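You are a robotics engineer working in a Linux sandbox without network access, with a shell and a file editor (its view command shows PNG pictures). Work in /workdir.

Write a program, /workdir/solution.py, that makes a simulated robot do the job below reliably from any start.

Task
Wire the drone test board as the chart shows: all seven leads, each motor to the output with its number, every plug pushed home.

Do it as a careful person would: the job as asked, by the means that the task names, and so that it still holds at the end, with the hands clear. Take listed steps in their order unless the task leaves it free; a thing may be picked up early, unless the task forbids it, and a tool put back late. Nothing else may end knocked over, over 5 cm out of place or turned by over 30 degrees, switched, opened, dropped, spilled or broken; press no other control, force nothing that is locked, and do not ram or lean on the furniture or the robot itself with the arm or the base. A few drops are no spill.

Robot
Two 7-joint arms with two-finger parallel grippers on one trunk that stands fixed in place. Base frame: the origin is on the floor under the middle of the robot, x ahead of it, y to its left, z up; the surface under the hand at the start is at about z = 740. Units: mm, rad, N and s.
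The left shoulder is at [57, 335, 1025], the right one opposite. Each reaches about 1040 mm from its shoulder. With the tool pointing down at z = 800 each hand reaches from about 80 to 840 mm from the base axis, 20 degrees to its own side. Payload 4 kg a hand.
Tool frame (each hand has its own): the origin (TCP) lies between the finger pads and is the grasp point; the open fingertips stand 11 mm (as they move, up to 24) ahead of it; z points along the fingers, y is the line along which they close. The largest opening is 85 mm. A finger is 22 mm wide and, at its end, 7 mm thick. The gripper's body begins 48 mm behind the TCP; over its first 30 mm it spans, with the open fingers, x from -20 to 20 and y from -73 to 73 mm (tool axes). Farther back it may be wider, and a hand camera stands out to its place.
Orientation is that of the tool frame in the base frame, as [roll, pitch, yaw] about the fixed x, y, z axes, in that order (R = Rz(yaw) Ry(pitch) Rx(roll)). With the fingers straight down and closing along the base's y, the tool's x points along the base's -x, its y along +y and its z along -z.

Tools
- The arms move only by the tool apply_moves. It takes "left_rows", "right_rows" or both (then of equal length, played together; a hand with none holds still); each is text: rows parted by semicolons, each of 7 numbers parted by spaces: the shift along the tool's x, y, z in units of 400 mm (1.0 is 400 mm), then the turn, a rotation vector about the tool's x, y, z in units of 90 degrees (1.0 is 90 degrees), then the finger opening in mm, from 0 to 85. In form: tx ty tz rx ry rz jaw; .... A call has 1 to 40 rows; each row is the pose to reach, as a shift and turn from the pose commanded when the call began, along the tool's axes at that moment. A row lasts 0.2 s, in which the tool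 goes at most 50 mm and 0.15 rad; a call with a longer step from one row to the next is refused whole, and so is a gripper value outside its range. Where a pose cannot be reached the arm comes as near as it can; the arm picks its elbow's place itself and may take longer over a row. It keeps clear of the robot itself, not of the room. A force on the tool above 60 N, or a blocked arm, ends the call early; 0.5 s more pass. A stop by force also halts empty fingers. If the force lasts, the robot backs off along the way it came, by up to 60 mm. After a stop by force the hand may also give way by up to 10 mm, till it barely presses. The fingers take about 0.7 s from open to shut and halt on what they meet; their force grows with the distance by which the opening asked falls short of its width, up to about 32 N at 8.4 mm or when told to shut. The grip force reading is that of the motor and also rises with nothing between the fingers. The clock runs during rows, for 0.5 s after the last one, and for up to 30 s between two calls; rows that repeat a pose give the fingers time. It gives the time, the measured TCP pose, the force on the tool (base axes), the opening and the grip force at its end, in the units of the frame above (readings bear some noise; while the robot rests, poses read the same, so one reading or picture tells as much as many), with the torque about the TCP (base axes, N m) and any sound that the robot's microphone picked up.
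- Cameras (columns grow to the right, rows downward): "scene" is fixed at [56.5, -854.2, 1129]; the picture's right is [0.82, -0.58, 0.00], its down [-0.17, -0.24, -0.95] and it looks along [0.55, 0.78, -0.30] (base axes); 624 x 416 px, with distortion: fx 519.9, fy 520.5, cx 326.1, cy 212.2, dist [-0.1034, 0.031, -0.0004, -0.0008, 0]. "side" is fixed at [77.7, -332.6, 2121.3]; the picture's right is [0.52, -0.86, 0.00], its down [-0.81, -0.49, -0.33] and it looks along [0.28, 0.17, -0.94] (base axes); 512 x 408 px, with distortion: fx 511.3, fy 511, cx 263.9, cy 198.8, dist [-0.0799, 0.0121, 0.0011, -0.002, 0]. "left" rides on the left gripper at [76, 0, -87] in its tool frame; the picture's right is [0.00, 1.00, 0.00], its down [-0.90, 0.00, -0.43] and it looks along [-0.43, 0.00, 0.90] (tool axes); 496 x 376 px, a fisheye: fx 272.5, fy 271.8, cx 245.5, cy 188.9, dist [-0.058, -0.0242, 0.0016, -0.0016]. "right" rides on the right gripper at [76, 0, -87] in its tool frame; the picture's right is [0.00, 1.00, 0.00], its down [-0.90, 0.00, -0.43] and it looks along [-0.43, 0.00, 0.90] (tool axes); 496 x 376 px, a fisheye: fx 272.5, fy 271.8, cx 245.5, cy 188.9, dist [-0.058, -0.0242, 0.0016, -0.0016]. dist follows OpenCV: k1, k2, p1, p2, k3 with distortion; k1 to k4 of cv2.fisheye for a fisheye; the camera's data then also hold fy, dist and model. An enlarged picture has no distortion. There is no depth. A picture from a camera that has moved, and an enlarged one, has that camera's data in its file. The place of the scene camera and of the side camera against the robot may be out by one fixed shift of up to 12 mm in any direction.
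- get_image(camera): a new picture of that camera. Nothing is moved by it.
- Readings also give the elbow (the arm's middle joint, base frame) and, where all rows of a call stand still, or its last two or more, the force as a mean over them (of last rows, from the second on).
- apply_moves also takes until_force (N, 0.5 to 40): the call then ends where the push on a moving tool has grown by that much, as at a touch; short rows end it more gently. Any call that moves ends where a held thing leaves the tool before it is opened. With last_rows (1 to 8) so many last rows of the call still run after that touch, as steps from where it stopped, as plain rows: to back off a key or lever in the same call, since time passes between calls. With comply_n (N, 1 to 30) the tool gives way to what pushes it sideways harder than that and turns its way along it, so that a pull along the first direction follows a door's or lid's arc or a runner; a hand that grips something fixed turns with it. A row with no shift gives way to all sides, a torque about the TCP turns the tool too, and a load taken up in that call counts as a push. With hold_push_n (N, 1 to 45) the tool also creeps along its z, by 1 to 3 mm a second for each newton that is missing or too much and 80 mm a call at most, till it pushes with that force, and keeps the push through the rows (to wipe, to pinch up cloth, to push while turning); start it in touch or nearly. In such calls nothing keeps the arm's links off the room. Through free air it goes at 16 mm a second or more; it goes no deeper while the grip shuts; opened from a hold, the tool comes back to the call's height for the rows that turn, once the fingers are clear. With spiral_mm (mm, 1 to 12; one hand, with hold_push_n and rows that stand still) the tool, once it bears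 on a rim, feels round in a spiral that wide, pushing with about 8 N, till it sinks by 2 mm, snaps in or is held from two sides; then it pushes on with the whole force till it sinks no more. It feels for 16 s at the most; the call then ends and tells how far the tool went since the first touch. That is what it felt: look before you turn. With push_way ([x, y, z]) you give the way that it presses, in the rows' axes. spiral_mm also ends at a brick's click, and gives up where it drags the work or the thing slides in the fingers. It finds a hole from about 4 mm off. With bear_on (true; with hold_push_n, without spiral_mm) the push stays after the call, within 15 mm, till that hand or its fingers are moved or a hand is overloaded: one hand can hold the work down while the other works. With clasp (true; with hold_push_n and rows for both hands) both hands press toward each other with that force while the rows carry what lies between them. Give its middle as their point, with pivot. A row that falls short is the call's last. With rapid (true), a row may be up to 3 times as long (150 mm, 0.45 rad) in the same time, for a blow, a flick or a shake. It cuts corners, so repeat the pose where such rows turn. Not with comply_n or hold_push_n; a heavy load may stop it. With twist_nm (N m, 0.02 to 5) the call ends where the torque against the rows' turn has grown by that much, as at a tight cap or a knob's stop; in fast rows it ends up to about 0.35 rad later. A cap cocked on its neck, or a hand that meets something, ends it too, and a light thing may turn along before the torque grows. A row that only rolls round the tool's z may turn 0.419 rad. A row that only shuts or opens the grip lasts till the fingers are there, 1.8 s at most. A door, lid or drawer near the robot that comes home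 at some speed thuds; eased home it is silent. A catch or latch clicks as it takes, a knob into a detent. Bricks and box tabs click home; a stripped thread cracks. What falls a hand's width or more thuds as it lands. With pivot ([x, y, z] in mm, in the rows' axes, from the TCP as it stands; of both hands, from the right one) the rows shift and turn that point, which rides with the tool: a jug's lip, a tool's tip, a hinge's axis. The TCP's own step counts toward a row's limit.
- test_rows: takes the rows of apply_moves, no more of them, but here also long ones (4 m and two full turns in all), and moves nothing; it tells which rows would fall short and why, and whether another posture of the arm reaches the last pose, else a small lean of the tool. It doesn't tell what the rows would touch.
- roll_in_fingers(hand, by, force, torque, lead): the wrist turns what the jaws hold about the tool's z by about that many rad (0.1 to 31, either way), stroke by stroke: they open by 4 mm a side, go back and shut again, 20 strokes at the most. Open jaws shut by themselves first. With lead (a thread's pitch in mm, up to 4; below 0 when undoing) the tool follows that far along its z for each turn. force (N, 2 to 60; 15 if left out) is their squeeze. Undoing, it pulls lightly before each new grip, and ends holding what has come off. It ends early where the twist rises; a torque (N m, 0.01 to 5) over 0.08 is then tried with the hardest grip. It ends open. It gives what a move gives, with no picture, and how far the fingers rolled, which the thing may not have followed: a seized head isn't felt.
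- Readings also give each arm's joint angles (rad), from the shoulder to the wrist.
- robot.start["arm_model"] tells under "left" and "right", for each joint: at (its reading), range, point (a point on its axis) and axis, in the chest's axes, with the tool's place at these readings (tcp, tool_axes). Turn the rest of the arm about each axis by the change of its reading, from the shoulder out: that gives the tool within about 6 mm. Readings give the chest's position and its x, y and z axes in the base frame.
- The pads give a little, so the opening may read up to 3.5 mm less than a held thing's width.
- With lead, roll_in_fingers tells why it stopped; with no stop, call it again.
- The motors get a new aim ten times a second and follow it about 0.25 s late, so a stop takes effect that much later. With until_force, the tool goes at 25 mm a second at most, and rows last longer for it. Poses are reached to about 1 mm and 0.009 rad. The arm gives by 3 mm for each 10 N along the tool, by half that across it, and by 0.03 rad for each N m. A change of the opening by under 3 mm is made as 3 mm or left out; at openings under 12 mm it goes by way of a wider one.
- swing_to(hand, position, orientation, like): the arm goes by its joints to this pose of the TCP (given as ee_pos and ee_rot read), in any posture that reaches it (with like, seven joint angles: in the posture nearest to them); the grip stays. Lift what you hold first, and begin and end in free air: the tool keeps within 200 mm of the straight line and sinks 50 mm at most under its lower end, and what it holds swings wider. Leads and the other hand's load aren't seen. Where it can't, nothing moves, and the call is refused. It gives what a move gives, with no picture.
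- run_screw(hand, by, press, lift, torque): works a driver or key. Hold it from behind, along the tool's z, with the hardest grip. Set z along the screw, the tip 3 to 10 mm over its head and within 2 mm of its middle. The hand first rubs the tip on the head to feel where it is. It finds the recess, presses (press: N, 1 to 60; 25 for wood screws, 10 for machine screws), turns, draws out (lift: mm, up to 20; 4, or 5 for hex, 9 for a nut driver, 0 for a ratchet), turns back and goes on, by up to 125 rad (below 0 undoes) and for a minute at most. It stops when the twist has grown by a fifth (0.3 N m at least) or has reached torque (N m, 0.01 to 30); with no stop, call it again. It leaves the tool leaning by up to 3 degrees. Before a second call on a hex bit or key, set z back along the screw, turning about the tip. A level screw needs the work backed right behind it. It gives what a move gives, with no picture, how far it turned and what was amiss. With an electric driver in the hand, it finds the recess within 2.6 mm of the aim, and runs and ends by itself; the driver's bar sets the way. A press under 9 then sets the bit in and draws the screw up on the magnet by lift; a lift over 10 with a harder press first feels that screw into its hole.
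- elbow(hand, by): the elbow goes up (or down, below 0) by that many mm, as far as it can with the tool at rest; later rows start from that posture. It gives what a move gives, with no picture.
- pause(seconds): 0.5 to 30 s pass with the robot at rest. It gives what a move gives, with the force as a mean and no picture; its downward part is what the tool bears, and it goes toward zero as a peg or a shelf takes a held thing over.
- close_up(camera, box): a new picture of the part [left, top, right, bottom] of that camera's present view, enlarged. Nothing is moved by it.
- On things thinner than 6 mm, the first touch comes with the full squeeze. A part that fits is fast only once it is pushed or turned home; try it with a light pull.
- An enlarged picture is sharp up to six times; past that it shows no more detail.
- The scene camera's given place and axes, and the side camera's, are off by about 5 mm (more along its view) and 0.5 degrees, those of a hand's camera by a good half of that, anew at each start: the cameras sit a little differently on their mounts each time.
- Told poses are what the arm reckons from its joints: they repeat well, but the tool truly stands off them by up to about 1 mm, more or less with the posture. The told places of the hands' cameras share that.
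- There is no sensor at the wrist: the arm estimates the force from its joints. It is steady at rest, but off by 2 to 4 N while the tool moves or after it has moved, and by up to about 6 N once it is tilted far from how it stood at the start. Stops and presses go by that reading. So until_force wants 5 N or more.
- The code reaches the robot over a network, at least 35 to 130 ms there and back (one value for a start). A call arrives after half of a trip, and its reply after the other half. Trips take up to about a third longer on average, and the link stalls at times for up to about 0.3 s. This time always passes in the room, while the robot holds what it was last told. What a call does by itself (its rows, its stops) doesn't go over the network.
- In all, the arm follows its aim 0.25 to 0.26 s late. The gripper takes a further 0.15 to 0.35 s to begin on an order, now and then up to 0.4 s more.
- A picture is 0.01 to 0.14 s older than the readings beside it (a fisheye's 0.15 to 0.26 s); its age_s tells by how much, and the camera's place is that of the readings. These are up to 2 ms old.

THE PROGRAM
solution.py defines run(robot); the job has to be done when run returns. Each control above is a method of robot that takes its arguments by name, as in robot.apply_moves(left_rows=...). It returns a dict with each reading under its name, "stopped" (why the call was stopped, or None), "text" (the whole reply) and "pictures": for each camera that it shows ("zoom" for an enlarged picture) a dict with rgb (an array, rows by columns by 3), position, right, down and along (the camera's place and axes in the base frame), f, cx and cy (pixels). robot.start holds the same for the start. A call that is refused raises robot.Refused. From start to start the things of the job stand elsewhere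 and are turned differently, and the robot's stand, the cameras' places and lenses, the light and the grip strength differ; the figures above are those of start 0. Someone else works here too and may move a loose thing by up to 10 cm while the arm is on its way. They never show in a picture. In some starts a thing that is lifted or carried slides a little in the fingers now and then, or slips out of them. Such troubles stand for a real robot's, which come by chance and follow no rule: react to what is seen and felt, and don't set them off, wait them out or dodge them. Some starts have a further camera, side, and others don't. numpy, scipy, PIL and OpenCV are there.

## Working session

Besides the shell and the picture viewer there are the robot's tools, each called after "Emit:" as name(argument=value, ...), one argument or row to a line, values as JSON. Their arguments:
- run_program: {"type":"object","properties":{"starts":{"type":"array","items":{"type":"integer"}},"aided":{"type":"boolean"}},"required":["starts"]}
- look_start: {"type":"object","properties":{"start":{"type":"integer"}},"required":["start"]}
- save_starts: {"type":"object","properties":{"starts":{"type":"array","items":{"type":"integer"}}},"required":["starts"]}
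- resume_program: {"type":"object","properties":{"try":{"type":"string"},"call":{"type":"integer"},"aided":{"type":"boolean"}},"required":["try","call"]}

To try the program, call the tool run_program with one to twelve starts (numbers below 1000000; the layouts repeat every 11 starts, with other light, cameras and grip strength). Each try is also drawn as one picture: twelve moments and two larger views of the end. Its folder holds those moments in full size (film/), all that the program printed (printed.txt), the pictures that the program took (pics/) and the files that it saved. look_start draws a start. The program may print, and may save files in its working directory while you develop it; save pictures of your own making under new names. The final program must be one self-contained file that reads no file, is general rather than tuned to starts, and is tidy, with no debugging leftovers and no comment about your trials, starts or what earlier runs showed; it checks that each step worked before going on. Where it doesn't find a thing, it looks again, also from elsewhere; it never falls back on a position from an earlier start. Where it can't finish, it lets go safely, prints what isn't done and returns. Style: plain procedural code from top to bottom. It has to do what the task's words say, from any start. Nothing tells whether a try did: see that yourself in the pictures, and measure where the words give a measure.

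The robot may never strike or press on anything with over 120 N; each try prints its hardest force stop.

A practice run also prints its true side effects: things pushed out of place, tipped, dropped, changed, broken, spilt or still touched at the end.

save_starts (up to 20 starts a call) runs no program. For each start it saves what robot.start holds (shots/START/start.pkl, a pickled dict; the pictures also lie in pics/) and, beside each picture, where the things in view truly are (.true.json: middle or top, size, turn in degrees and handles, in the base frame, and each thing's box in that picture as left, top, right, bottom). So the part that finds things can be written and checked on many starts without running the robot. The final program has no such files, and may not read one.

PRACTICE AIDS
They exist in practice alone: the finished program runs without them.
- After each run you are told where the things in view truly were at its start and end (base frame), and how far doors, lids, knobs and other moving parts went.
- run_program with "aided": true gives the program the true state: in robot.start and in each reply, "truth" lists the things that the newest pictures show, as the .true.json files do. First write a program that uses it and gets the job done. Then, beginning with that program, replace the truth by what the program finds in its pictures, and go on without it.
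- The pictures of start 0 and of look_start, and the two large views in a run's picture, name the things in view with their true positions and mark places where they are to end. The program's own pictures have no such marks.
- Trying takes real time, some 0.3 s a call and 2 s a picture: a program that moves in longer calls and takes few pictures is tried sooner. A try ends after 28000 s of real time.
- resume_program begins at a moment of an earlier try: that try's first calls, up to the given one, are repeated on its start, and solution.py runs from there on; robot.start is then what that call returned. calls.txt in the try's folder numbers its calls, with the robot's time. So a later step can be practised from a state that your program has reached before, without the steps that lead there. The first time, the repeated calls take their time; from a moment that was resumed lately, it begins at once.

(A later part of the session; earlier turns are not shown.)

```bash
cd /workdir; sed -n 1,370p src/e_task.py
```

```text
# ---------------------------------------------------------------- taking a lead up
# A plug is pushed in from the plugging grip: the fingers on its narrow sides, the tool leaning by LEAN
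# from its axis so that the cable passes the gripper and the camera sees the pins. A lying plug can't
# be gripped so; a hanging one can. So one hand lifts the lead and the hands take turns at its hanging end.
# A hand's grip is None, "flat" (as taken from the table), "good" (the plugging grip) or "poor" (slid).

LEAN = 32.0
PLUGGING_GRIP = inverse(frame([0, 0, -19], turn(Y, -LEAN)) @ frame([0, 0, -13]))
FINGER_REACH = 23.0
STRIP_X = 445.0
STANDBY = 140.0
OVER_LEADS = 190.0
TWISTS = (-45.0, 70.0)


def on_board(rig, points):
    return np.all(abs(carry(inverse(rig.board), points)[..., :2]) < BOARD_HALF, axis=-1)


def above(rig, hand, place, height):
    """The upright pose over a place at this height above the table, or the nearest that the arm reaches."""
    return within_reach(hand, frame([*place[:2], rig.table + height], DOWN))


def times_near(places, place):
    return sum(np.linalg.norm(place - other) < 16 for other in places)


def lying_plugs(rig, hand, on_edge):
    """What may be plugs of the wanted kind on the table under a hand's camera, as (merit, place) pairs."""
    view = look(rig, hand)
    poses = [lying(rig.lead, view["pose"][:3, 3] + 80 * X, rig.table, a, on_edge) for a in range(0, 360, 12)]
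    found = [(score, middle(plug)) for score, plug in search_plug(view, rig.lead, poses, Z, 300, 0.8, cable=22, count=10)]
    note(rig, "survey", view, found=[(round(s, 2), *np.round(p[:2]).tolist()) for s, p in found if s > 0.15])
    eye = view["pose"][:3, 3]
    return [(score - 0.25 * ramp(place[0], 560, 700) - 0.1 * times_near(rig.visited, place), place)
            for score, place in found if score > 0.2 and not any(
                on_board(rig, place + (eye - place) * height / (eye[2] - rig.table)) for height in (0, 30, 60))]


def crowding(rig, view, spot, width):
    """How much lies where the open fingers go to both sides of a spot: 0 for bare table. The board counts
    most, and so does a spot at which the fingers have missed before."""
    along, across, side = np.meshgrid(np.arange(-13, 14.0), np.arange(5, 15.0) + width / 2, (-1, 1))
    points = carry(spot, np.stack([along, side * across, 0 * along], axis=-1)).reshape(-1, 2, 3)
    bare = colour_maps(sample(view["rgb"], project(view, points)), table_tints(view["rgb"]))["table"] > 0.3
    tried = sum(np.exp(-np.sum((inverse(spot) @ grasp)[:2, 3] ** 2 / [150, 25])) for grasp in rig.missed)
    return 2 * np.mean(~bare) + 10 * np.mean(on_board(rig, points)) + tried


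def examine_lying(rig, place):
    """Looks at a place from close by with the nearer hand: the plug that lies there and how to grip it, or None."""
    kind, hand = rig.lead, "left" if place[1] > rig.board[1, 3] else "right"
    rig.visited.append(place)
    rig.jaw[hand] = 35
    move(rig, {hand: [above(rig, hand, place, 225)], OTHER[hand]: [rest_pose(OTHER[hand])]}, settle=0)
    move(rig, {hand: [above(rig, hand, place, 105)]}, settle=2)
    view = look(rig, hand, place, 60)
    fits = []
    for on_edge in (False, True):
        poses = [lying(kind, place, rig.table, a, on_edge) for a in range(0, 360, 10)]
        (score, rough), = search_plug(view, kind, poses, Z, 20, 1.6, cable=16, count=1)
        spread = [4, 1, 4, 5, 10, 5] if on_edge else [1, 4, 4, 10, 5, 5]
        for start in (spun(rough, a) for a in (-6, 0, 6) if score > 0.15):
            plug, share = fit_plug([view], kind, start, start, spread, (3, 2, 1.2, 0.6, 0.4))
            fits.append((share + 0.5 * score - 0.1 * on_edge, on_edge, plug))
    merit, on_edge, plug = max(fits, key=lambda fit: fit[0], default=(0, False, None))
    note(rig, "lying", view, kind, plug, merits=np.array([f[0] for f in fits]), edge=on_edge, band=fits and band_side(view, plug))
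    if merit < 0.55 or on_board(rig, middle(plug)):
        return None
    width = PLUGS[kind]["body"][0 if on_edge else 1]
    centre = frame([*middle(plug)[:2], rig.table + 8], turn(Z, heading(plug[:3, 2]) - 180) @ DOWN)
    crowded = {(x, y): crowding(rig, view, centre @ frame([x, y, 0]), width) for x in range(-16, 21, 4) for y in (-4, 0, 4)}
    x, y = min(crowded, key=lambda shift: crowded[shift] + (shift[0] / 32) ** 2 + (shift[1] / 14) ** 2)
    note(rig, "room", crowded=crowded[x, y], shift=(x, y))
    grasp = centre @ frame([x, y, 8 - FINGER_REACH - (2 if crowded[x, y] < 0.05 else 5.2)])
    if apart(within_reach(hand, grasp), grasp)[0] > 0:
        return None
    handy = kind != "red" or on_edge or band_side(view, plug) < 0
    misses = sum(apart(grasp, other)[0] < 40 for other in rig.missed)
    return SimpleNamespace(hand=hand, grasp=grasp, width=width, doubt=2 * (misses // 3) + (not handy))


def find_lead(rig):
    """A plug of the wanted kind on the table: if possible one that the fingers have not kept missing and,
    of a red lead, the end whose band suits the hand-over."""
    seen, doubtful = [], []
    for hand in HANDS:
        take_posture(rig, hand)
        set_elbow(rig, hand, 78)
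    for on_edge in (False, True):
        for x, y in ((505, 310), (440, 140), (600, 340), (450, 470)):
            rig.jaw.update(left=85, right=85)
            move(rig, {hand: [frame([x, SIDE[hand] * y, 965], DOWN)] for hand in HANDS})
            found = [pair for hand in HANDS for pair in lying_plugs(rig, hand, on_edge)]
            for _, place in sorted(found, key=lambda pair: -pair[0]):
                if times_near(seen, place):
                    continue
                seen.append(place)
                plug = examine_lying(rig, place)
                if plug and not plug.doubt:
                    return plug
                doubtful += [(plug.doubt, place)] if plug else []
                move(rig, {hand: [above(rig, hand, tool(rig, hand)[:3, 3], 225)] for hand in HANDS}, settle=0)
        plug = doubtful and examine_lying(rig, min(doubtful, key=lambda pair: pair[0])[1])
        if plug:
            return plug
    rig.stuck += 3
    raise Trouble(f"no {rig.lead} lead is to be seen")


def pick_up(rig):
    """Finds a lead on the table and lifts it by one plug."""
    plug = find_lead(rig)
    hand, grasp = plug.hand, plug.grasp
    rig.jaw[hand] = plug.width + 12
    wrist = np.degrees(joints(rig, hand)[6])
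    roll = np.degrees(rotvec(tool(rig, hand)[:3, :3].T @ grasp[:3, :3])[2])
    roll = SIDE[hand] * (wrap(wrist + SIDE[hand] * roll) - wrist)
    halfway = rolled(frame([*grasp[:2, 3], tool(rig, hand)[2, 3] - 20], tool(rig, hand)[:3, :3]), roll)[0]
    move(rig, {hand: [within_reach(hand, halfway), shifted(grasp, 40 * Z), shifted(grasp, 16 * Z)]})
    move(rig, {hand: [grasp]}, step=8, until_force=8)
    if tool(rig, hand)[2, 3] > rig.table + FINGER_REACH + 7.5 or not 8 < set_jaw(rig, hand, 0) < PLUGS[rig.lead]["body"][1] + 5:
        rig.missed.append(grasp)
        raise Trouble("the fingers missed the lying plug")
    rig.grip[hand] = "flat"
    along_cable = -grasp[:3, 0] * [1, 1, 0]
    wrist = np.degrees(joints(rig, hand)[6])
    slack = frame([0, 0, 0], turn(Z, SIDE[hand] * (np.clip(wrist, -140, 120) - wrist)))
    move(rig, {hand: [within_reach(hand, shifted(grasp @ slack, rise * Z + run * along_cable))
                      for rise, run in ((40, 0), (170, 90), (330, 110))]}, step=35, settle=0)
    bring_round(rig, hand)


def bring_round(rig, hand):
    """Turns a lifted lead where it hangs, which sheds any lead that lay across it, and carries it round the board."""
    at = tool(rig, hand)
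    x, y, _ = carry(at, [-100, 0, 0])
    aside = np.clip(SIDE[hand] * (y - rig.board[1, 3]) + 100, 370, 520)
    place = [np.clip(x, 540, 630), rig.board[1, 3] + SIDE[hand] * aside, rig.table + 350]
    if abs(wrap(heading(-at[:3, 0]) + SIDE[hand] * 45)) > 90:
        with suppress(Trouble):
            move(rig, {hand: [frame(place, at[:3, :3])]}, settle=0)
        set_elbow(rig, hand, 80)
        unwind(rig, hand)
        move(rig, {hand: [frame(place, DOWN)]}, settle=0)
        set_elbow(rig, hand, 80)
    corner = [STRIP_X + 5, SIDE[hand] * 390, rig.table + 350]
    move(rig, {hand: [within_reach(hand, frame(place, facing(hand))), frame(corner, facing(hand))]}, step=35, settle=0)


# ---------------------------------------------------------------- handing it over

def facing(hand):
    """The axes of a hanging plug that this hand can take from its own side."""
    return turn(Z, -SIDE[hand] * 90) @ DOWN


def grip_width(rig, hand):
    return PLUGS[rig.kind[hand]]["body"][1]


def on_plug(rig, hand):
    """Whether the fingers' opening is that of the plugging grip."""
    return abs(opening(rig, hand) - grip_width(rig, hand)) < 1.5


def hanging_place(rig, hand):
    """Where this hand takes the plug that hangs from the other."""
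    return np.array([STRIP_X, SIDE[hand] * 30, rig.table + (90 if rig.grip[OTHER[hand]] == "flat" else 170)])


def upturned(hand, tilt, bearing, roll):
    """A plugging grip whose plug points upward but for a tilt toward a bearing, counted from the plug that hangs from it."""
    way = turn(Z, -SIDE[hand] * bearing) @ X
    axes = turn(np.cross(Z, way), tilt) @ turn(Z, SIDE[hand] * roll)
    return grasp_pose(plug_at(0.9 * tilt * way + (288 - tilt ** 2 / 150) * Z, axes))


def passage(rig, hand):
    """The pose through which a hand turns its plug up or down without straightening its wrist."""
    return shifted(upturned(hand, 85, 15, 100), [STRIP_X, -SIDE[hand] * 30, rig.table + 90])


def showing_pose(rig, hand, twist=0.0):
    """Where a hand holds its plug so that the lead's other plug hangs in front of the board, twisted so far."""
    place = frame(hanging_place(rig, OTHER[hand]), turn(Z, -SIDE[hand] * twist))
    if rig.grip[hand] == "flat":
        return place @ frame([0, SIDE[hand] * 100, 255], facing(hand))
    return shifted(place @ upturned(hand, 25, 28, 90), (12 + 0.2 * max(twist, 0)) * X)


def points_down(rig, hand):
    return tool(rig, hand)[2, 2] < -0.4


def grasp_pose(plug, back=0.0, lean=LEAN):
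    """The tool's pose that has a plug in the plugging grip, or stands so far back from that."""
    return plug @ frame([0, 0, -19], turn(Y, -lean)) @ frame([0, 0, -13 - back])


def approach(rig, hand, pose):
    """Turns an empty hand round the hanging plug to a pose, in stages, with its elbow set anew before each."""
    start = tool(rig, hand)
    stages = int(apart(start, pose)[1] // 32) + 1
    for stage in range(1, stages + 1):
        if joints(rig, hand)[5] > 0:
            raise Trouble(f"the {hand} wrist has turned over")
        set_elbow(rig, hand, 88)
        move(rig, {hand: [between(start, pose, stage / stages)]}, settle=2 * (stage == stages))


def hanging_spots(view, kind, expected):
    """What may be the hanging plug in a view, as (score, pose) pairs; it is looked for at several distances."""
    way = unit(view["pose"][:3, 3] - middle(expected))
    return [found for nearer in (-20, 20, 60, 100) for found in search_plug(
        view, kind, leaning(shifted(expected, nearer * way), (0, 25, 50), (0, 60, 120)), Z, 105 - nearer / 3, 1.0, 8, 3)]


def watch_hanging(rig, hand, expected):
    """Waits till the hanging plug has stopped swinging; gives a view of it and the spots where it may be."""
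    seconds = 6.0
    for _ in range(6):
        wait(rig, seconds)
        views = []
        for _ in range(3):
            views.append(look(rig, hand, middle(expected), 100))
            time.sleep(0.2)
        spots = hanging_spots(views[0], rig.kind[hand], expected)
        score, rough = max(spots, key=lambda spot: spot[0])
        places = [middle(search_plug(view, rig.kind[hand], [rough], Z, 40, 1.4, cable=8)[0][1]) for view in views]
        swing = np.linalg.norm(np.ptp(places, axis=0))
        note(rig, "hanging", views[0], rig.kind[hand], rough, swing=swing, score=score)
        if swing < 2.5:
            return views[2], spots
        seconds = float(np.clip(3 * np.log(swing / 1.5), 2, 8))
    raise Trouble("the hanging plug does not come to rest")


def likely_places(rig, expected, sightings):
    """Where the spots of the newest (view, spots) pair cross those of earlier ones: the best three (place, earlier view) pairs."""
    view, spots = sightings[-1]
    matches = []
    for earlier, earlier_spots in sightings[:-1]:
        for (score, plug), (other_score, other) in product(spots, earlier_spots):
            place, miss = crossing([earlier, view], [middle(other), middle(plug)])
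            doubt = (miss / 5) ** 2 + sum(np.sum((place - middle(p)) ** 2) for p in (other, plug)) / 70 ** 2
            if place[2] > rig.table + 60 and np.linalg.norm(place - middle(expected)) < 130:
                matches.append((score * other_score * np.exp(-doubt), place, earlier))
    best = []
    for merit, place, earlier in sorted(matches, key=lambda match: -match[0]):
        if merit > 0.005 and not times_near([pair[0] for pair in best], place):
            best.append((place, earlier))
    return best[:3]


def locate_hanging(rig, hand, expected):
    """The pose of the hanging plug from views from two sides, and these views; a third side is tried if need be."""
    kind = rig.kind[hand]
    sightings = [watch_hanging(rig, hand, expected)]
    for degrees in (28, 14):
        approach(rig, hand, grasp_pose(spun(expected, SIDE[hand] * degrees), STANDBY))
        view = look(rig, hand, middle(expected), 100)
        note(rig, "wide", view)
        sightings.append((view, hanging_spots(view, kind, expected)))
        for place, earlier in likely_places(rig, expected, sightings):
            upright, views = plug_at(place, expected[:3, :3]), [earlier, look(rig, hand, place, 45)]
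            plug, share = plug_in_views(views, kind, upright, (0,))
            if share < 0.75:
                plug, share = plug_in_views(views, kind, upright, (0, 16, 32, 48, 64, 80))
            note(rig, "second", views[1], kind, plug, share=share)
            if share > 0.5:
                band = sum(band_side(view, plug) for view in views)
                backwards = band < 0 if kind == "red" else abs(wrap(turned_away(hand, plug) + 5)) > 90
                return plug @ frame([0, 0, 0], turn(Z, 180 * backwards)), views
    raise Trouble("the hanging plug is not to be made out")


def turned_away(hand, plug):
    """By how many degrees a hanging plug is turned from facing a hand toward facing the robot."""
    return SIDE[hand] * wrap(heading(plug[:3, 1]) - heading(facing(hand)[:, 1]))


def plug_in_hand(rig, hand, view):
    """Measures anew how a hand holds its plug, which may have slid between the pads."""
    at = tool(rig, hand)
    plug, share = fit_held(view, rig.kind[hand], at @ rig.held[hand])
    note(rig, "held", view, rig.kind[hand], plug, share=share, moved=inverse(at @ rig.held[hand]) @ plug, grip=inverse(at @ PLUGGING_GRIP) @ plug)
    rig.held[hand] = inverse(at) @ plug
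    slide = (inverse(PLUGGING_GRIP) @ rig.held[hand])[2, 3]
    pivot = apart(PLUGGING_GRIP, rig.held[hand])[1]
    good = on_plug(rig, hand) and share > 0.5 and -4.5 < slide < 8 and pivot < 17
    rig.grip[hand] = "good" if good else "poor"


def check_held(rig, hand):
    plug_in_hand(rig, hand, look(rig, hand, middle(tool(rig, hand) @ rig.held[hand]), 30))


def straighten(rig, hand, plug):
    """Takes hold of a plug that hangs askew from a bend in its cable, bends the taut cable the other way and lets go."""
    upright = turn(Z, -SIDE[hand] * 10) @ facing(hand)
    x, y, z = upright.T @ plug[:3, 2]
    ahead, aside = kink = np.degrees([np.arctan2(-x, z), np.arcsin(y)])
    over_ahead, over_aside = unit(kink) * min(12 + 0.8 * np.linalg.norm(kink), 38)
    lean = np.clip(48 + 0.6 * ahead, 28, 65)
    grasp = frame(middle(plug), upright @ turn(X, -np.clip(0.6 * aside, -25, 25)) @ turn(Y, -lean)) @ frame([0, 0, -13])
    root = frame(13 * Z - 21 * turn(Y, lean - ahead) @ Z)
    slant = max(lean - ahead - over_ahead, 18)
    axes = upright @ turn(X, 0.5 * over_aside) @ turn(Y, -np.clip(slant, 25, 60))
    way = axes @ turn(Y, slant) @ turn(X, -over_aside) @ Z
    bent = frame(middle(plug) + 251 * Z + 225 * way, axes) @ inverse(root)
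    straight = frame(middle(plug) + 21 * Z, upright @ turn(Y, -min(lean - ahead, 60))) @ inverse(root)
    rig.jaw[hand] = 60
    approach(rig, hand, grasp @ frame([0, 0, -70]))
    set_elbow(rig, hand)
    move(rig, {hand: [grasp]}, step=25)
    if set_jaw(rig, hand, 0) < 2:
        raise Trouble("the fingers missed the hanging plug")
    move(rig, {hand: [bent]}, step=20)
    move(rig, {hand: [shifted(bent, 30 * way)]}, step=2.5, until_force=5)
    move(rig, {hand: [bent, straight]}, step=20)
    set_jaw(rig, hand, 85)
    move(rig, {hand: [straight @ frame([0, 0, -100])]}, settle=0)
    set_elbow(rig, hand)


def take_hanging(rig, hand):
    """This hand takes the plug that hangs from the other hand, in the plugging grip."""
    holder = OTHER[hand]
    held_across = is_across(rig.kind[holder]) and rig.grip[holder] != "flat"
    twist = TWISTS[1] if is_across(rig.kind[hand]) else TWISTS[0] if held_across else 0
    expected = spun(plug_at(hanging_place(rig, hand), facing(hand)), SIDE[hand] * (-14, 8, -30)[rig.stuck % 3])
    rig.jaw[hand] = 85
    for _ in range(6):
        move(rig, {holder: [showing_pose(rig, holder, twist)], hand: [grasp_pose(expected, STANDBY)]}, step=35, ease=5)
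        plug, views = locate_hanging(rig, hand, expected)
        away = turned_away(hand, plug)
        ahead, aside = np.degrees(np.arcsin(-plug[2, :2]))
        note(rig, "pose", away=away, ahead=ahead, aside=aside)
        if not -35 < away < 50 and plug[2, 2] < -0.8:
            untwisted = wrap(away - twist) if rig.lead == "red" else (away - twist + 95) % 180 - 95
            wanted = np.clip(untwisted, -10, 25) - untwisted
            twist = np.clip(wanted, *TWISTS)
            if abs(wanted - twist) > 22:
                rig.stuck += 3
                raise Trouble("the hanging plug faces the wrong way")
        elif -21 < ahead < min(28, 32 - 0.4 * away) and abs(aside) < 22:
            break
        else:
            straighten(rig, hand, plug)
    else:
        raise Trouble("the hanging plug does not come to hang straight")
    rig.jaw[hand] = 60
    lean = LEAN + np.clip(ahead, -11, 22) - ahead
    approach(rig, hand, grasp_pose(plug, 55, lean))
    views.append(look(rig, hand, middle(plug), 34))
    plug, share = fit_plug(views, rig.kind[hand], plug, plug, [2, 2, 2, 2, 2, 6])
    note(rig, "closer", views[2], rig.kind[hand], plug, share=share)
    if share < 0.42:
        raise Trouble("the hanging plug's pose is not to be made out")
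    move(rig, {hand: [grasp_pose(plug, 25, lean), grasp_pose(plug, 0, lean)]}, step=20)
    grip = inverse(tool(rig, hand)) @ plug
    set_jaw(rig, hand, 0)
    if not on_plug(rig, hand):
        raise Trouble("the fingers missed the hanging plug")
    rig.held[hand] = plug_at(middle(grip) * [1, 0, 1], turn(Y, np.degrees(np.arctan2(grip[0, 2], grip[2, 2]))))
    check_held(rig, hand)
    turn_down(rig, holder)
```

```bash
cd /workdir; sed -n 371,723p src/e_task.py
```

```text
def turn_down(rig, hand):
    """If this hand holds its plug upward, turns it down again, while the other hand follows with the other plug."""
    if not points_down(rig, hand):
        other = OTHER[hand]
        goal = side_by_side(rig, other)[0]
        move(rig, {hand: [shifted(showing_pose(rig, hand), -20 * Z)], other: [shifted(between(tool(rig, other), goal, 0.5), 20 * Z)]},
             settle=0)
        set_elbow(rig, hand, 82)
        move(rig, {hand: [passage(rig, hand), side_by_side(rig, hand)[0]], other: [goal, goal]}, settle=0)


def let_hang(rig, hand):
    """This hand lets its plug go, slanting down, while the other hand takes over holding the lead up."""
    holder = OTHER[hand]
    set_elbow(rig, holder, 97)
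    midway = passage(rig, holder)
    lowering = [frame([STRIP_X + 5, SIDE[hand] * y, rig.table + z], facing(hand) @ turn(Y, -lean))
                for y, z, lean in ((170, 225, 0), (150, 185, 25), (95, 205, 45))]
    move(rig, {holder: [shifted(between(tool(rig, holder), midway, 0.5), 20 * X), midway, showing_pose(rig, holder)],
               hand: lowering})
    set_jaw(rig, hand, 60)
    rig.grip[hand] = None
    move(rig, {hand: [lowering[-1] @ frame([0, 0, -70])]}, settle=0)


def put_down(rig, hand):
    """Lays the lead that hangs from this hand out beside the board, trailing it away from the table's edge."""
    if not points_down(rig, hand):
        move(rig, {hand: [showing_pose(rig, hand), passage(rig, hand), in_front(rig, hand)]}, step=30, settle=0)
    lane = frame([450, rig.board[1, 3] + SIDE[hand] * 370, rig.table], turn(Z, SIDE[hand] * 10))
    path = [within_reach(hand, lane @ frame([run, 0, height], turn(Z, 180) @ DOWN))
            for run, height in ((100, 340), (110, 280), (190, 230), (250, 140), (270, 45))]
    corner = frame([STRIP_X + 40, SIDE[hand] * 300, rig.table + 345], facing(hand))
    move(rig, {hand: [corner, between(corner, path[0], 0.5), path[0]]}, step=25, ease=5)
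    wait(rig, 8)
    with suppress(Trouble):
        move(rig, {hand: path[1:]}, step=20)
    withdraw(rig, hand)


# ---------------------------------------------------------------- plugging in

def over(rig, hand, socket, height):
    """The tool's pose that holds its plug straight over a socket, the tip that high above it."""
    return shifted(socket, (PLUGS[rig.kind[hand]]["nose"] + height) * Z) @ inverse(rig.held[hand])


def side_by_side(rig, hand):
    """The poses through which a hand goes from the hand-over till it stands beside the other, its plug turned as its socket."""
    swing = 0 if is_across(rig.kind[hand]) else SIDE[hand] * 90
    return [grasp_pose(frame([x, SIDE[hand] * 88, rig.table + z], turn(Z, share * swing) @ facing(hand)))
            for x, z, share in ((460, 170, 0), (475, 210, 0.5), (510, 240, 1))]


def press(rig, hand, socket):
    """Pushes the held plug straight into a socket, step by step, and eases off. Tells whether it snapped, and the gap left."""
    def tip():
        return carry(tool(rig, hand) @ rig.held[hand], [0, 0, PLUGS[rig.kind[hand]]["nose"]])

    def go(goal):
        play(rig, {hand: aim}, {hand: [between(aim, goal, 0.5), goal]})
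        return tool(rig, hand) if rig.reading["stopped"] else goal

    move(rig, {hand: [over(rig, hand, socket, 1.5)]}, step=5)
    aim, idle, felt = tool(rig, hand), force(rig, hand), False
    note(rig, "above", tip=tip() - socket[:3, 3])
    shift = (socket[:3, 3] - tip()) * [0.5, 0.5, 1] - 8 * Z
    snaps = rig.sounds.count("snap")
    for _ in range(18):
        tilt = rotvec(socket[:3, :3] @ (tool(rig, hand) @ rig.held[hand])[:3, :3].T)
        lever = carry(aim @ rig.held[hand], [0, 0, PLUGS[rig.kind[hand]]["nose"]])
        aim = go(frame(lever + shift, Rotation.from_rotvec(0.6 * np.clip(tilt, -0.03, 0.03)).as_matrix()) @ frame(-lever) @ aim)
        push = force(rig, hand) - idle
        note(rig, "push", tip=tip() - socket[:3, 3], force=push, tilt=np.degrees(tilt))
        if rig.sounds.count("snap") > snaps or push[2] > 38 or rig.reading["stopped"]:
            break
        if push[2] > 9 and tip()[2] > socket[2, 3] - 3.2 and not felt:
            play(rig, {hand: aim}, {hand: [aim] * 3}, hold_push_n=12, spiral_mm=4,
                 push_way=[float(v) for v in aim[:3, :3].T @ -Z])
            aim, felt, push = tool(rig, hand), True, force(rig, hand) - idle
            note(rig, "spiral", tip=tip() - socket[:3, 3], force=push)
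        shift = 0.2 * push * [1, 1, 0] - 4.5 * Z
    go(tool(rig, hand))
    note(rig, "eased", tip=tip() - socket[:3, 3], force=force(rig, hand) - idle, grip=rig.reading[hand + "_finger_force"])
    return rig.sounds.count("snap") > snaps, (tool(rig, hand) @ rig.held[hand])[2, 3] - socket[2, 3]


def pull_out(rig, hand):
    """Draws the held plug straight out of its socket."""
    move(rig, {hand: [shifted(tool(rig, hand), 50 * Z)]}, step=5, settle=3)


def push_in(rig, hand):
    """Pushes the plug that this hand holds over its socket home, lets it go and draws back."""
    name = rig.socket[hand]
    set_elbow(rig, hand, 80)
    for lean in (0, 4, -4):
        socket = socket_pose(rig.board, name)
        move(rig, {hand: [over(rig, hand, socket, 12)]}, step=25, settle=2)
        view = look(rig, hand, socket[:3, 3] + 25 * Z, 40)
        plug_in_hand(rig, hand, view)
        if rig.grip[hand] != "good":
            raise Trouble("the plug has slid in the fingers")
        seen, share = board_in_view(view, rig.board, [name], np.array([0.65, 0.65, 0.7, 0.1, 0.1, 0.3]), (1.5, 1, 0.6, 0.4))
        note(rig, "socket", view, name, seen, share=share, off=socket_pose(seen, name)[:3, 3] - socket[:3, 3])
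        if share > 0.6:
            socket = socket_pose(seen, name)
        snapped, gap = press(rig, hand, socket @ frame([0, 0, 0], turn(Y, lean)))
        if snapped and gap > 2.1 and rig.redone.count(name) < 2:
            rig.redone.append(name)
            pull_out(rig, hand)
            raise Trouble(f"something keeps the plug {gap:.0f} mm off {name}")
        if snapped:
            break
    else:
        move(rig, {hand: [over(rig, hand, socket_pose(rig.board, name), 12)]}, step=10)
        rig.grip[hand] = "poor"
        raise Trouble(f"the plug did not snap into {name}")
    rig.seated.add(name)
    rig.grip[hand] = None
    set_jaw(rig, hand, grip_width(rig, hand) + 14)
    at = tool(rig, hand)
    move(rig, {hand: [at @ frame([0, 0, -45]), shifted(at @ frame([0, 0, -130]), 50 * Z)]}, settle=0)
    move(rig, {hand: [rest_pose(hand)]}, settle=0)
    note(rig, "seated " + name)


def plug_first(rig, hand):
    """Both hands carry the lead to the board; this one plugs its end in while the other waits at the side."""
    move(rig, {hand: side_by_side(rig, hand) for hand in HANDS})
    for each in HANDS:
        set_elbow(rig, each, 75)
        check_held(rig, each)
        if rig.grip[each] != "good":
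            raise Trouble("a plug has slid in the fingers")
    waiter = OTHER[hand]
    socket = socket_pose(rig.board, rig.socket[hand])
    aside = frame(socket[:3, 3] + [-25, SIDE[waiter] * 170, 0], socket_pose(rig.board, rig.socket[waiter])[:3, :3])
    move(rig, {hand: [over(rig, hand, socket, OVER_LEADS)], waiter: [over(rig, waiter, aside, OVER_LEADS)]}, settle=0)
    move(rig, {hand: [over(rig, hand, socket, 45)], waiter: [over(rig, waiter, aside, 60)]}, settle=0)
    push_in(rig, hand)


def plug_second(rig, hand):
    """Lifts the lead's second plug over the leads that are in place, and plugs it in."""
    move(rig, {hand: [over(rig, hand, socket_pose(rig.board, rig.socket[hand]), 90)]}, settle=0)
    push_in(rig, hand)


def unplug(rig, hand):
    """Pulls this hand's plug out again in the plugging grip, so that the lead's other end can be taken up anew."""
    name = rig.socket[hand]
    socket = socket_pose(rig.board, name)
    rig.held[hand] = PLUGGING_GRIP
    rig.jaw[hand] = grip_width(rig, hand) + 14
    move(rig, {hand: [shifted(grasp_pose(socket, 130), 50 * Z)]}, settle=0)
    set_elbow(rig, hand, 80)
    move(rig, {hand: [grasp_pose(socket, 45), grasp_pose(socket, 15)]}, step=25)
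    move(rig, {hand: [grasp_pose(socket)]}, step=8, until_force=12)
    rig.held[hand] = inverse(tool(rig, hand)) @ socket
    if set_jaw(rig, hand, 0) < 2:
        rig.seated.discard(name)
    if not on_plug(rig, hand):
        raise Trouble(f"the fingers missed the plug in {name}")
    rig.grip[hand] = "good"
    rig.seated.discard(name)
    pull_out(rig, hand)
    check_held(rig, hand)
    raise_lead(rig, hand)


def in_front(rig, hand):
    """Where a plugging grip holds a lead up in front of the board, plug down."""
    return grasp_pose(frame([STRIP_X + 20, SIDE[hand] * 40, rig.table + 330], facing(hand)))


def raise_lead(rig, hand):
    """Lifts the lead that hangs from a plugging grip clear of the board, brings it to the front and turns the plug up."""
    at = tool(rig, hand)
    if points_down(rig, hand):
        set_elbow(rig, hand, 90)
        move(rig, {hand: [within_reach(hand, shifted(at, (rig.table + 400 - at[2, 3]) * Z)), in_front(rig, hand)]}, step=25, settle=0)
        set_elbow(rig, hand, 95)
    move(rig, {hand: [passage(rig, hand)] * int(at[2, 2] < 0.4) + [showing_pose(rig, hand)]}, step=25, settle=0)


# ---------------------------------------------------------------- the job

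def holders(rig):
    """The hands that still hold something; a grip whose opening has changed counts as poor."""
    for hand in HANDS:
        if rig.grip[hand] and opening(rig, hand) < 2:
            rig.grip[hand] = None
        elif rig.grip[hand] == "good" and not on_plug(rig, hand):
            rig.grip[hand] = "poor"
    return [hand for hand in HANDS if rig.grip[hand]]


def regroup(rig, pair):
    """After a mishap, brings the hands to where the next step can begin; if stuck, puts the lead down."""
    wait(rig, 1)
    holding = holders(rig)
    for hand in HANDS:
        if hand not in holding:
            withdraw(rig, hand)
    if len(holding) == 2:
        for hand in HANDS:
            turn_down(rig, hand)
        if tool(rig, holding[0])[0, 3] > 490 and tool(rig, holding[1])[0, 3] > 490:
            move(rig, {hand: [shifted(tool(rig, hand), (rig.table + 275 - tool(rig, hand)[2, 3]) * Z),
                              *side_by_side(rig, hand)[::-1]] for hand in HANDS}, step=30)
        if rig.stuck >= 3:
            let_hang(rig, min(holding, key=lambda hand: rig.grip[hand] == "good"))
            regroup(rig, pair)
    elif holding and rig.seated & set(pair):
        hand, = holding
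        move(rig, {hand: [shifted(tool(rig, hand), 30 * Z)]}, step=10)
        if rig.stuck >= 2 or rig.grip[hand] != "good":
            withdraw(rig, hand)
    elif holding:
        hand, = holding
        at = tool(rig, hand)
        if apart(at, showing_pose(rig, hand))[0] > 150 and rig.grip[hand] == "flat":
            move(rig, {hand: [within_reach(hand, shifted(at, (rig.table + 350 - at[2, 3]) * Z))]}, step=25, settle=0)
            bring_round(rig, hand)
        elif rig.grip[hand] != "flat":
            raise_lead(rig, hand)
        if rig.stuck >= 3:
            put_down(rig, hand)
            rig.stuck = 0


def next_step(rig, pair):
    """Does what comes next for a lead, by what the hands hold and what is plugged in."""
    holding = holders(rig)
    done = [hand for hand in HANDS if rig.socket[hand] in rig.seated]
    unfit = [hand for hand in holding if rig.grip[hand] != "good"]
    if done and unfit:
        raise Trouble("the plug has slid in the fingers")
    if done and holding:
        plug_second(rig, holding[0])
    elif done:
        unplug(rig, done[0])
    elif not holding:
        pick_up(rig)
    elif len(holding) == 1:
        take_hanging(rig, OTHER[holding[0]])
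    elif unfit:
        let_hang(rig, min(unfit, key=lambda hand: rig.grip[hand] != "flat"))
    else:
        plug_first(rig, next(hand for hand in HANDS if rig.socket[hand] == pair[0]))


def wire_lead(rig, pair):
    """Works at one connection till both plugs are home, or till too much has gone wrong."""
    second = "left" if SOCKETS[pair[1]][2] >= 0 else "right"
    rig.socket = {OTHER[second]: pair[0], second: pair[1]}
    rig.kind = {hand: SOCKETS[name][0] for hand, name in rig.socket.items()}
    rig.lead, rig.stuck, rig.visited, rig.missed = SOCKETS[pair[0]][0], 0, [], []
    mishaps, troubled = 0, False
    while mishaps < 14 and rig.stuck < 8 and pair in unfinished(rig):
        state = None
        try:
            if troubled:
                regroup(rig, pair)
            troubled, state = False, (holders(rig), len(rig.seated))
            next_step(rig, pair)
            rig.stuck = 0
        except Trouble as trouble:
            print(f"{pair[0]} to {pair[1]}: {str(trouble).split(';')[0]}")
            note(rig, "TROUBLE " + str(trouble), grip=rig.grip, stuck=rig.stuck)
            mishaps, troubled = mishaps + 1, True
            rig.stuck = rig.stuck + 1 if state in (None, (holders(rig), len(rig.seated))) else 0
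    if troubled:
        let_go(rig, pair)


def let_go(rig, pair):
    """Puts down whatever the hands hold and takes them clear."""
    rig.stuck = 3
    for _ in range(2):
        try:
            return regroup(rig, pair)
        except Trouble as trouble:
            print(f"while letting go: {trouble}")
    for hand in holders(rig):
        with suppress(Trouble):
            at = tool(rig, hand)
            aside = [frame([600, rig.board[1, 3] + SIDE[hand] * 370, z], at[:3, :3]) for z in (at[2, 3], rig.table + 90)]
            move(rig, {hand: aside}, step=20, until_force=10)
        with suppress(Trouble):
            withdraw(rig, hand)


def check_plugs(rig):
    """Looks from several sides at the plugs that went home. Those that show from none count as out again."""
    shares = {name: [] for name in rig.seated}
    for hand in HANDS:
        for axes in (DOWN @ turn(Y, -LEAN), facing(hand) @ turn(Y, -15), DOWN):
            with suppress(Trouble):
                move(rig, {hand: [aimed_at(rig, hand, carry(rig.board, [0, SIDE[hand] * 60, 20]), axes, 330)]}, settle=3)
                for name in (name for name in shares if SIDE[hand] * SOCKETS[name][2] >= 0):
                    socket = socket_pose(rig.board, name)
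                    view = look(rig, hand, middle(socket), 40)
                    plug, share = fit_plug([view], SOCKETS[name][0], socket, socket, [0.7, 0.7, 0.5, 1, 1, 1], (1.5, 1, 0.8))
                    note(rig, "inspect", view, SOCKETS[name][0], plug, name=name, share=share)
                    shares[name].append(share)
        with suppress(Trouble):
            withdraw(rig, hand)
    for name, seen in shares.items():
        if len(seen) > 1 and max(seen) < 0.33:
            print(f"the plug in {name} has come out")
            rig.seated.discard(name)


def unfinished(rig):
    return [pair for pair in CHART if not rig.seated >= set(pair)]


def start_up(robot):
    rig = SimpleNamespace(robot=robot, reading=robot.start, sounds="", seated=set(), redone=[], board=None, table=740.0,
                          jaw=dict.fromkeys(HANDS, 85), grip=dict.fromkeys(HANDS), held=dict.fromkeys(HANDS),
                          offset=dict.fromkeys(HANDS, np.zeros(3)), mount=dict.fromkeys(HANDS, np.eye(4)), lens={}, seat={})
    for hand in HANDS:
        rig.lens[hand] = look(rig, hand)
        rig.seat[hand] = inverse(tool(rig, hand)) @ rig.lens[hand]["told"]
    return rig


def run(robot):
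    rig = start_up(robot)
    for _ in range(3):
        try:
            for hand in HANDS:
                take_posture(rig, hand)
            measure_board(rig)
            break
        except Trouble as trouble:
            print(trouble)
    failures = dict.fromkeys(CHART, 0)
    for _ in range(2 * len(CHART) if rig.board is not None else 0):
        pair = min(unfinished(rig), key=failures.get, default=None)
        if pair is None or failures[pair] > 1:
            break
        wire_lead(rig, pair)
        failures[pair] += pair in unfinished(rig)
        if "pop" in rig.sounds or not unfinished(rig):
            rig.sounds = ""
            check_plugs(rig)
    missing = [f"{a} to {b}" for a, b in unfinished(rig)]
    print("Not done: " + ", ".join(missing) if missing else "All seven leads are plugged in.")
```

Emit:
run_program(
  starts=[121,122,123,124,125,126],
)

```text
start 121: the program ran to its end; ended at 1143 s after 681 calls; force stops 0; side effects: none; picture: runs/037_start121/film.png
truly, at the start (base frame, mm): red power lead middle [605.0, 208.0, 745.0]; yellow power plug middle [461.0, 210.0, 745.0], turned -92.0 degrees; yellow power plug middle [749.0, 209.0, 746.0], turned -89.0 degrees; red power lead middle [558.0, -275.0, 743.0]; yellow power plug middle [414.0, -281.0, 745.0], turned -88.0 degrees; yellow power plug middle [701.0, -270.0, 745.0], turned -88.0 degrees; red power lead middle [666.0, 208.0, 743.0]; yellow power plug middle [533.0, 262.0, 745.0], turned -111.0 degrees; yellow power plug middle [799.0, 153.0, 745.0], turned -112.0 degrees; red power lead middle [583.0, -324.0, 743.0]; yellow power plug middle [439.0, -327.0, 745.0], turned -89.0 degrees; yellow power plug middle [727.0, -322.0, 745.0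], turned -89.0 degrees; black barrel lead middle [611.0, 283.0, 743.0]; black barrel plug middle [468.0, 290.0, 745.0], turned -93.0 degrees; black barrel plug middle [755.0, 277.0, 745.0], turned -93.0 degrees; blue network lead middle [624.0, -417.0, 744.0]
truly, at the end (base frame, mm): red power lead middle [593.0, -142.0, 854.0]; yellow power plug middle [615.0, -106.0, 789.0], turned 90.0 degrees; yellow power plug middle [551.0, -178.0, 789.0], turned 90.0 degrees; red power lead middle [600.0, 41.0, 860.0]; yellow power plug middle [615.0, 6.0, 789.0], turned 90.0 degrees; yellow power plug middle [551.0, 78.0, 789.0], turned 90.0 degrees; red power lead middle [686.0, 44.0, 854.0]; yellow power plug middle [659.0, 78.0, 789.0], turned 90.0 degrees; yellow power plug middle [659.0, 6.0, 789.0], turned 90.0 degrees; red power lead middle [668.0, -143.0, 866.0]; yellow power plug middle [659.0, -178.0, 789.0], turned 90.0 degrees; yellow power plug middle [659.0, -106.0, 789.0], turned 90.0 degrees; black barrel lead middle [603.0, -51.0, 866.0]; black barrel plug middle [553.0, -50.0, 789.0], turned 90.0 degrees; black barrel plug middle [637.0, -50.0, 789.0], turned 90.0 degrees; blue network lead middle [586.0, 33.0, 865.0]
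OUT 3 to MOTOR 3: stopped in row 5 (right hand): the held thing left the tool
All seven leads are plugged in.

start 122: the program ran to its end; ended at 1102 s after 630 calls; force stops 0; side effects: none; picture: runs/037_start122/film.png
truly, at the start (base frame, mm): red power lead middle [601.0, 167.0, 743.0]; yellow power plug middle [457.0, 182.0, 745.0], turned -96.0 degrees; yellow power plug middle [744.0, 153.0, 745.0], turned -96.0 degrees; red power lead middle [692.0, -321.0, 746.0]; yellow power plug middle [549.0, -303.0, 746.0], turned -98.0 degrees; yellow power plug middle [835.0, -332.0, 745.0], turned -92.0 degrees; red power lead middle [602.0, 245.0, 743.0]; yellow power plug middle [458.0, 252.0, 745.0], turned -93.0 degrees; yellow power plug middle [746.0, 238.0, 745.0], turned -93.0 degrees; red power lead middle [658.0, -321.0, 743.0]; yellow power plug middle [521.0, -364.0, 745.0], turned -78.0 degrees; yellow power plug middle [791.0, -265.0, 745.0], turned -67.0 degrees; black barrel lead middle [679.0, 307.0, 743.0]; black barrel plug middle [535.0, 317.0, 745.0], turned -94.0 degrees; black barrel plug middle [822.0, 298.0, 745.0], turned -94.0 degrees; blue network lead middle [587.0, -395.0, 744.0]
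truly, at the end (base frame, mm): red power lead middle [594.0, 42.0, 863.0]; yellow power plug middle [551.0, 78.0, 789.0], turned 90.0 degrees; yellow power plug middle [615.0, 6.0, 789.0], turned 90.0 degrees; red power lead middle [588.0, -138.0, 865.0]; yellow power plug middle [551.0, -178.0, 789.0], turned 90.0 degrees; yellow power plug middle [615.0, -106.0, 789.0], turned 90.0 degrees; red power lead middle [672.0, 44.0, 865.0]; yellow power plug middle [659.0, 78.0, 789.0], turned 90.0 degrees; yellow power plug middle [659.0, 6.0, 789.0], turned 90.0 degrees; red power lead middle [667.0, -141.0, 867.0]; yellow power plug middle [659.0, -178.0, 789.0], turned 90.0 degrees; yellow power plug middle [659.0, -106.0, 789.0], turned 90.0 degrees; black barrel lead middle [604.0, -53.0, 866.0]; black barrel plug middle [553.0, -50.0, 789.0], turned 90.0 degrees; black barrel plug middle [637.0, -50.0, 789.0], turned 90.0 degrees; blue network lead middle [582.0, 36.0, 865.0]
All seven leads are plugged in.

start 123: the program ran to its end; ended at 1145 s after 681 calls; force stops 0; side effects: none; picture: runs/037_start123/film.png
truly, at the start (base frame, mm): red power lead middle [577.0, 186.0, 743.0]; yellow power plug middle [434.0, 168.0, 745.0], turned -83.0 degrees; yellow power plug middle [720.0, 204.0, 745.0], turned -83.0 degrees; red power lead middle [665.0, -270.0, 743.0]; yellow power plug middle [521.0, -272.0, 745.0], turned -89.0 degrees; yellow power plug middle [809.0, -269.0, 745.0], turned -89.0 degrees; red power lead middle [682.0, 261.0, 743.0]; yellow power plug middle [538.0, 253.0, 745.0], turned -87.0 degrees; yellow power plug middle [826.0, 268.0, 745.0], turned -87.0 degrees; red power lead middle [697.0, -349.0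, 743.0]; yellow power plug middle [554.0, -368.0, 745.0], turned -83.0 degrees; yellow power plug middle [840.0, -331.0, 745.0], turned -83.0 degrees; black barrel lead middle [573.0, 342.0, 743.0]; black barrel plug middle [439.0, 392.0, 745.0], turned -108.0 degrees; black barrel plug middle [708.0, 293.0, 745.0], turned -107.0 degrees; blue network lead middle [594.0, -316.0, 744.0]
truly, at the end (base frame, mm): red power lead middle [601.0, 55.0, 812.0]; yellow power plug middle [551.0, 78.0, 789.0], turned 90.0 degrees; yellow power plug middle [615.0, 6.0, 789.0], turned 90.0 degrees; red power lead middle [671.0, -144.0, 866.0]; yellow power plug middle [659.0, -178.0, 789.0], turned 90.0 degrees; yellow power plug middle [659.0, -106.0, 789.0], turned 90.0 degrees; red power lead middle [674.0, 44.0, 865.0]; yellow power plug middle [659.0, 78.0, 789.0], turned 90.0 degrees; yellow power plug middle [659.0, 6.0, 789.0], turned 90.0 degrees; red power lead middle [602.0, -146.0, 858.0]; yellow power plug middle [551.0, -178.0, 789.0], turned 90.0 degrees; yellow power plug middle [615.0, -106.0, 789.0], turned 90.0 degrees; black barrel lead middle [604.0, -53.0, 866.0]; black barrel plug middle [553.0, -50.0, 789.0], turned 90.0 degrees; black barrel plug middle [637.0, -50.0, 789.0], turned 90.0 degrees; blue network lead middle [584.0, 30.0, 865.0]
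OUT 4 to MOTOR 4: stopped in row 10 (right hand): the held thing left the tool
OUT 2 to MOTOR 2: stopped in row 1 (left hand): the held thing left the tool
All seven leads are plugged in.

start 124: the program ran to its end; ended at 1206 s after 708 calls; force stops 0; side effects: none; picture: runs/037_start124/film.png
truly, at the start (base frame, mm): red power lead middle [655.0, 216.0, 743.0]; yellow power plug middle [516.0, 180.0, 745.0], turned -75.0 degrees; yellow power plug middle [795.0, 253.0, 745.0], turned -75.0 degrees; red power lead middle [578.0, -279.0, 743.0]; yellow power plug middle [435.0, -296.0, 745.0], turned -83.0 degrees; yellow power plug middle [721.0, -262.0, 745.0], turned -83.0 degrees; red power lead middle [666.0, 286.0, 744.0]; yellow power plug middle [526.0, 252.0, 746.0], turned -74.0 degrees; yellow power plug middle [807.0, 315.0, 745.0], turned -78.0 degrees; red power lead middle [548.0, -342.0, 743.0]; yellow power plug middle [404.0, -356.0, 745.0], turned -84.0 degrees; yellow power plug middle [691.0, -329.0, 745.0], turned -84.0 degrees; black barrel lead middle [569.0, 219.0, 743.0]; black barrel plug middle [425.0, 220.0, 745.0], turned -91.0 degrees; black barrel plug middle [712.0, 214.0, 746.0], turned -95.0 degrees; blue network lead middle [680.0, -397.0, 744.0]
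truly, at the end (base frame, mm): red power lead middle [672.0, -139.0, 865.0]; yellow power plug middle [659.0, -106.0, 789.0], turned 90.0 degrees; yellow power plug middle [659.0, -178.0, 789.0], turned 90.0 degrees; red power lead middle [572.0, 40.0, 860.0]; yellow power plug middle [615.0, 6.0, 789.0], turned 90.0 degrees; yellow power plug middle [550.0, 78.0, 789.0], turned 90.0 degrees; red power lead middle [690.0, 51.0, 846.0]; yellow power plug middle [659.0, 78.0, 789.0], turned 90.0 degrees; yellow power plug middle [659.0, 6.0, 789.0], turned 90.0 degrees; red power lead middle [586.0, -138.0, 865.0]; yellow power plug middle [551.0, -178.0, 789.0], turned 90.0 degrees; yellow power plug middle [615.0, -106.0, 789.0], turned 90.0 degrees; black barrel lead middle [617.0, -29.0, 819.0]; black barrel plug middle [553.0, -50.0, 789.0], turned 90.0 degrees; black barrel plug middle [637.0, -50.0, 789.0], turned 91.0 degrees; blue network lead middle [582.0, 33.0, 865.0]
OUT 3 to MOTOR 3: stopped in row 12 (left hand): the held thing left the tool
hub 12 V to computer 12 V: stopped in row 10 (right hand): the held thing left the tool
OUT 2 to MOTOR 2: stopped in row 10 (left hand): the held thing left the tool
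All seven leads are plugged in.

start 125: the program ran to its end; ended at 1178 s after 690 calls; force stops 0; side effects: none; picture: runs/037_start125/film.png
truly, at the start (base frame, mm): red power lead middle [548.0, 176.0, 743.0]; yellow power plug middle [404.0, 186.0, 745.0], turned -94.0 degrees; yellow power plug middle [691.0, 166.0, 745.0], turned -94.0 degrees; red power lead middle [646.0, -308.0, 743.0]; yellow power plug middle [507.0, -269.0, 745.0], turned -106.0 degrees; yellow power plug middle [784.0, -347.0, 745.0], turned -106.0 degrees; red power lead middle [567.0, 237.0, 743.0]; yellow power plug middle [423.0, 230.0, 745.0], turned -87.0 degrees; yellow power plug middle [711.0, 244.0, 745.0], turned -87.0 degrees; red power lead middle [554.0, -345.0, 743.0]; yellow power plug middle [410.0, -345.0, 745.0], turned -90.0 degrees; yellow power plug middle [698.0, -345.0, 745.0], turned -90.0 degrees; black barrel lead middle [567.0, 288.0, 743.0]; black barrel plug middle [423.0, 285.0, 745.0], turned -89.0 degrees; black barrel plug middle [711.0, 290.0, 745.0], turned -89.0 degrees; blue network lead middle [674.0, -434.0, 744.0]
truly, at the end (base frame, mm): red power lead middle [591.0, 41.0, 865.0]; yellow power plug middle [551.0, 78.0, 789.0], turned 90.0 degrees; yellow power plug middle [615.0, 6.0, 789.0], turned 90.0 degrees; red power lead middle [665.0, 42.0, 867.0]; yellow power plug middle [659.0, 6.0, 789.0], turned 90.0 degrees; yellow power plug middle [659.0, 78.0, 789.0], turned 90.0 degrees; red power lead middle [610.0, -137.0, 833.0]; yellow power plug middle [615.0, -106.0, 789.0], turned 90.0 degrees; yellow power plug middle [551.0, -178.0, 789.0], turned 90.0 degrees; red power lead middle [670.0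, -144.0, 866.0]; yellow power plug middle [658.0, -178.0, 789.0], turned 90.0 degrees; yellow power plug middle [659.0, -106.0, 789.0], turned 90.0 degrees; black barrel lead middle [603.0, -53.0, 866.0]; black barrel plug middle [553.0, -50.0, 789.0], turned 90.0 degrees; black barrel plug middle [637.0, -50.0, 789.0], turned 90.0 degrees; blue network lead middle [605.0, 25.0, 834.0]
OUT 4 to MOTOR 4: stopped in row 13 (left hand): the held thing left the tool
LAN to SCANNER: stopped in row 5 (left hand): the held thing left the tool
All seven leads are plugged in.

start 126: the program ran to its end; ended at 1114 s after 624 calls; force stops 0; side effects: none; picture: runs/037_start126/film.png
truly, at the start (base frame, mm): red power lead middle [575.0, 180.0, 743.0]; yellow power plug middle [431.0, 174.0, 745.0], turned -88.0 degrees; yellow power plug middle [718.0, 186.0, 745.0], turned -88.0 degrees; red power lead middle [630.0, -283.0, 743.0]; yellow power plug middle [488.0, -307.0, 745.0], turned -80.0 degrees; yellow power plug middle [772.0, -258.0, 745.0], turned -80.0 degrees; red power lead middle [647.0, 275.0, 743.0]; yellow power plug middle [503.0, 270.0, 745.0], turned -88.0 degrees; yellow power plug middle [791.0, 281.0, 745.0], turned -88.0 degrees; red power lead middle [678.0, -371.0, 743.0]; yellow power plug middle [534.0, -376.0, 745.0], turned -88.0 degrees; yellow power plug middle [822.0, -366.0, 745.0], turned -88.0 degrees; black barrel lead middle [552.0, 289.0, 743.0]; black barrel plug middle [408.0, 280.0, 745.0], turned -86.0 degrees; black barrel plug middle [695.0, 299.0, 745.0], turned -86.0 degrees; blue network lead middle [690.0, -422.0, 744.0]
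truly, at the end (base frame, mm): red power lead middle [593.0, 39.0, 864.0]; yellow power plug middle [551.0, 78.0, 789.0], turned 90.0 degrees; yellow power plug middle [615.0, 6.0, 789.0], turned 90.0 degrees; red power lead middle [668.0, -140.0, 866.0]; yellow power plug middle [659.0, -178.0, 789.0], turned 90.0 degrees; yellow power plug middle [659.0, -106.0, 789.0], turned 90.0 degrees; red power lead middle [587.0, -138.0, 856.0]; yellow power plug middle [615.0, -106.0, 789.0], turned 90.0 degrees; yellow power plug middle [551.0, -178.0, 789.0], turned 90.0 degrees; red power lead middle [661.0, 47.0, 867.0]; yellow power plug middle [659.0, 6.0, 789.0], turned 90.0 degrees; yellow power plug middle [659.0, 78.0, 789.0], turned 90.0 degrees; black barrel lead middle [604.0, -52.0, 866.0]; black barrel plug middle [553.0, -50.0, 789.0], turned 90.0 degrees; black barrel plug middle [637.0, -50.0, 789.0], turned 90.0 degrees; blue network lead middle [581.0, 37.0, 865.0]
All seven leads are plugged in.
```

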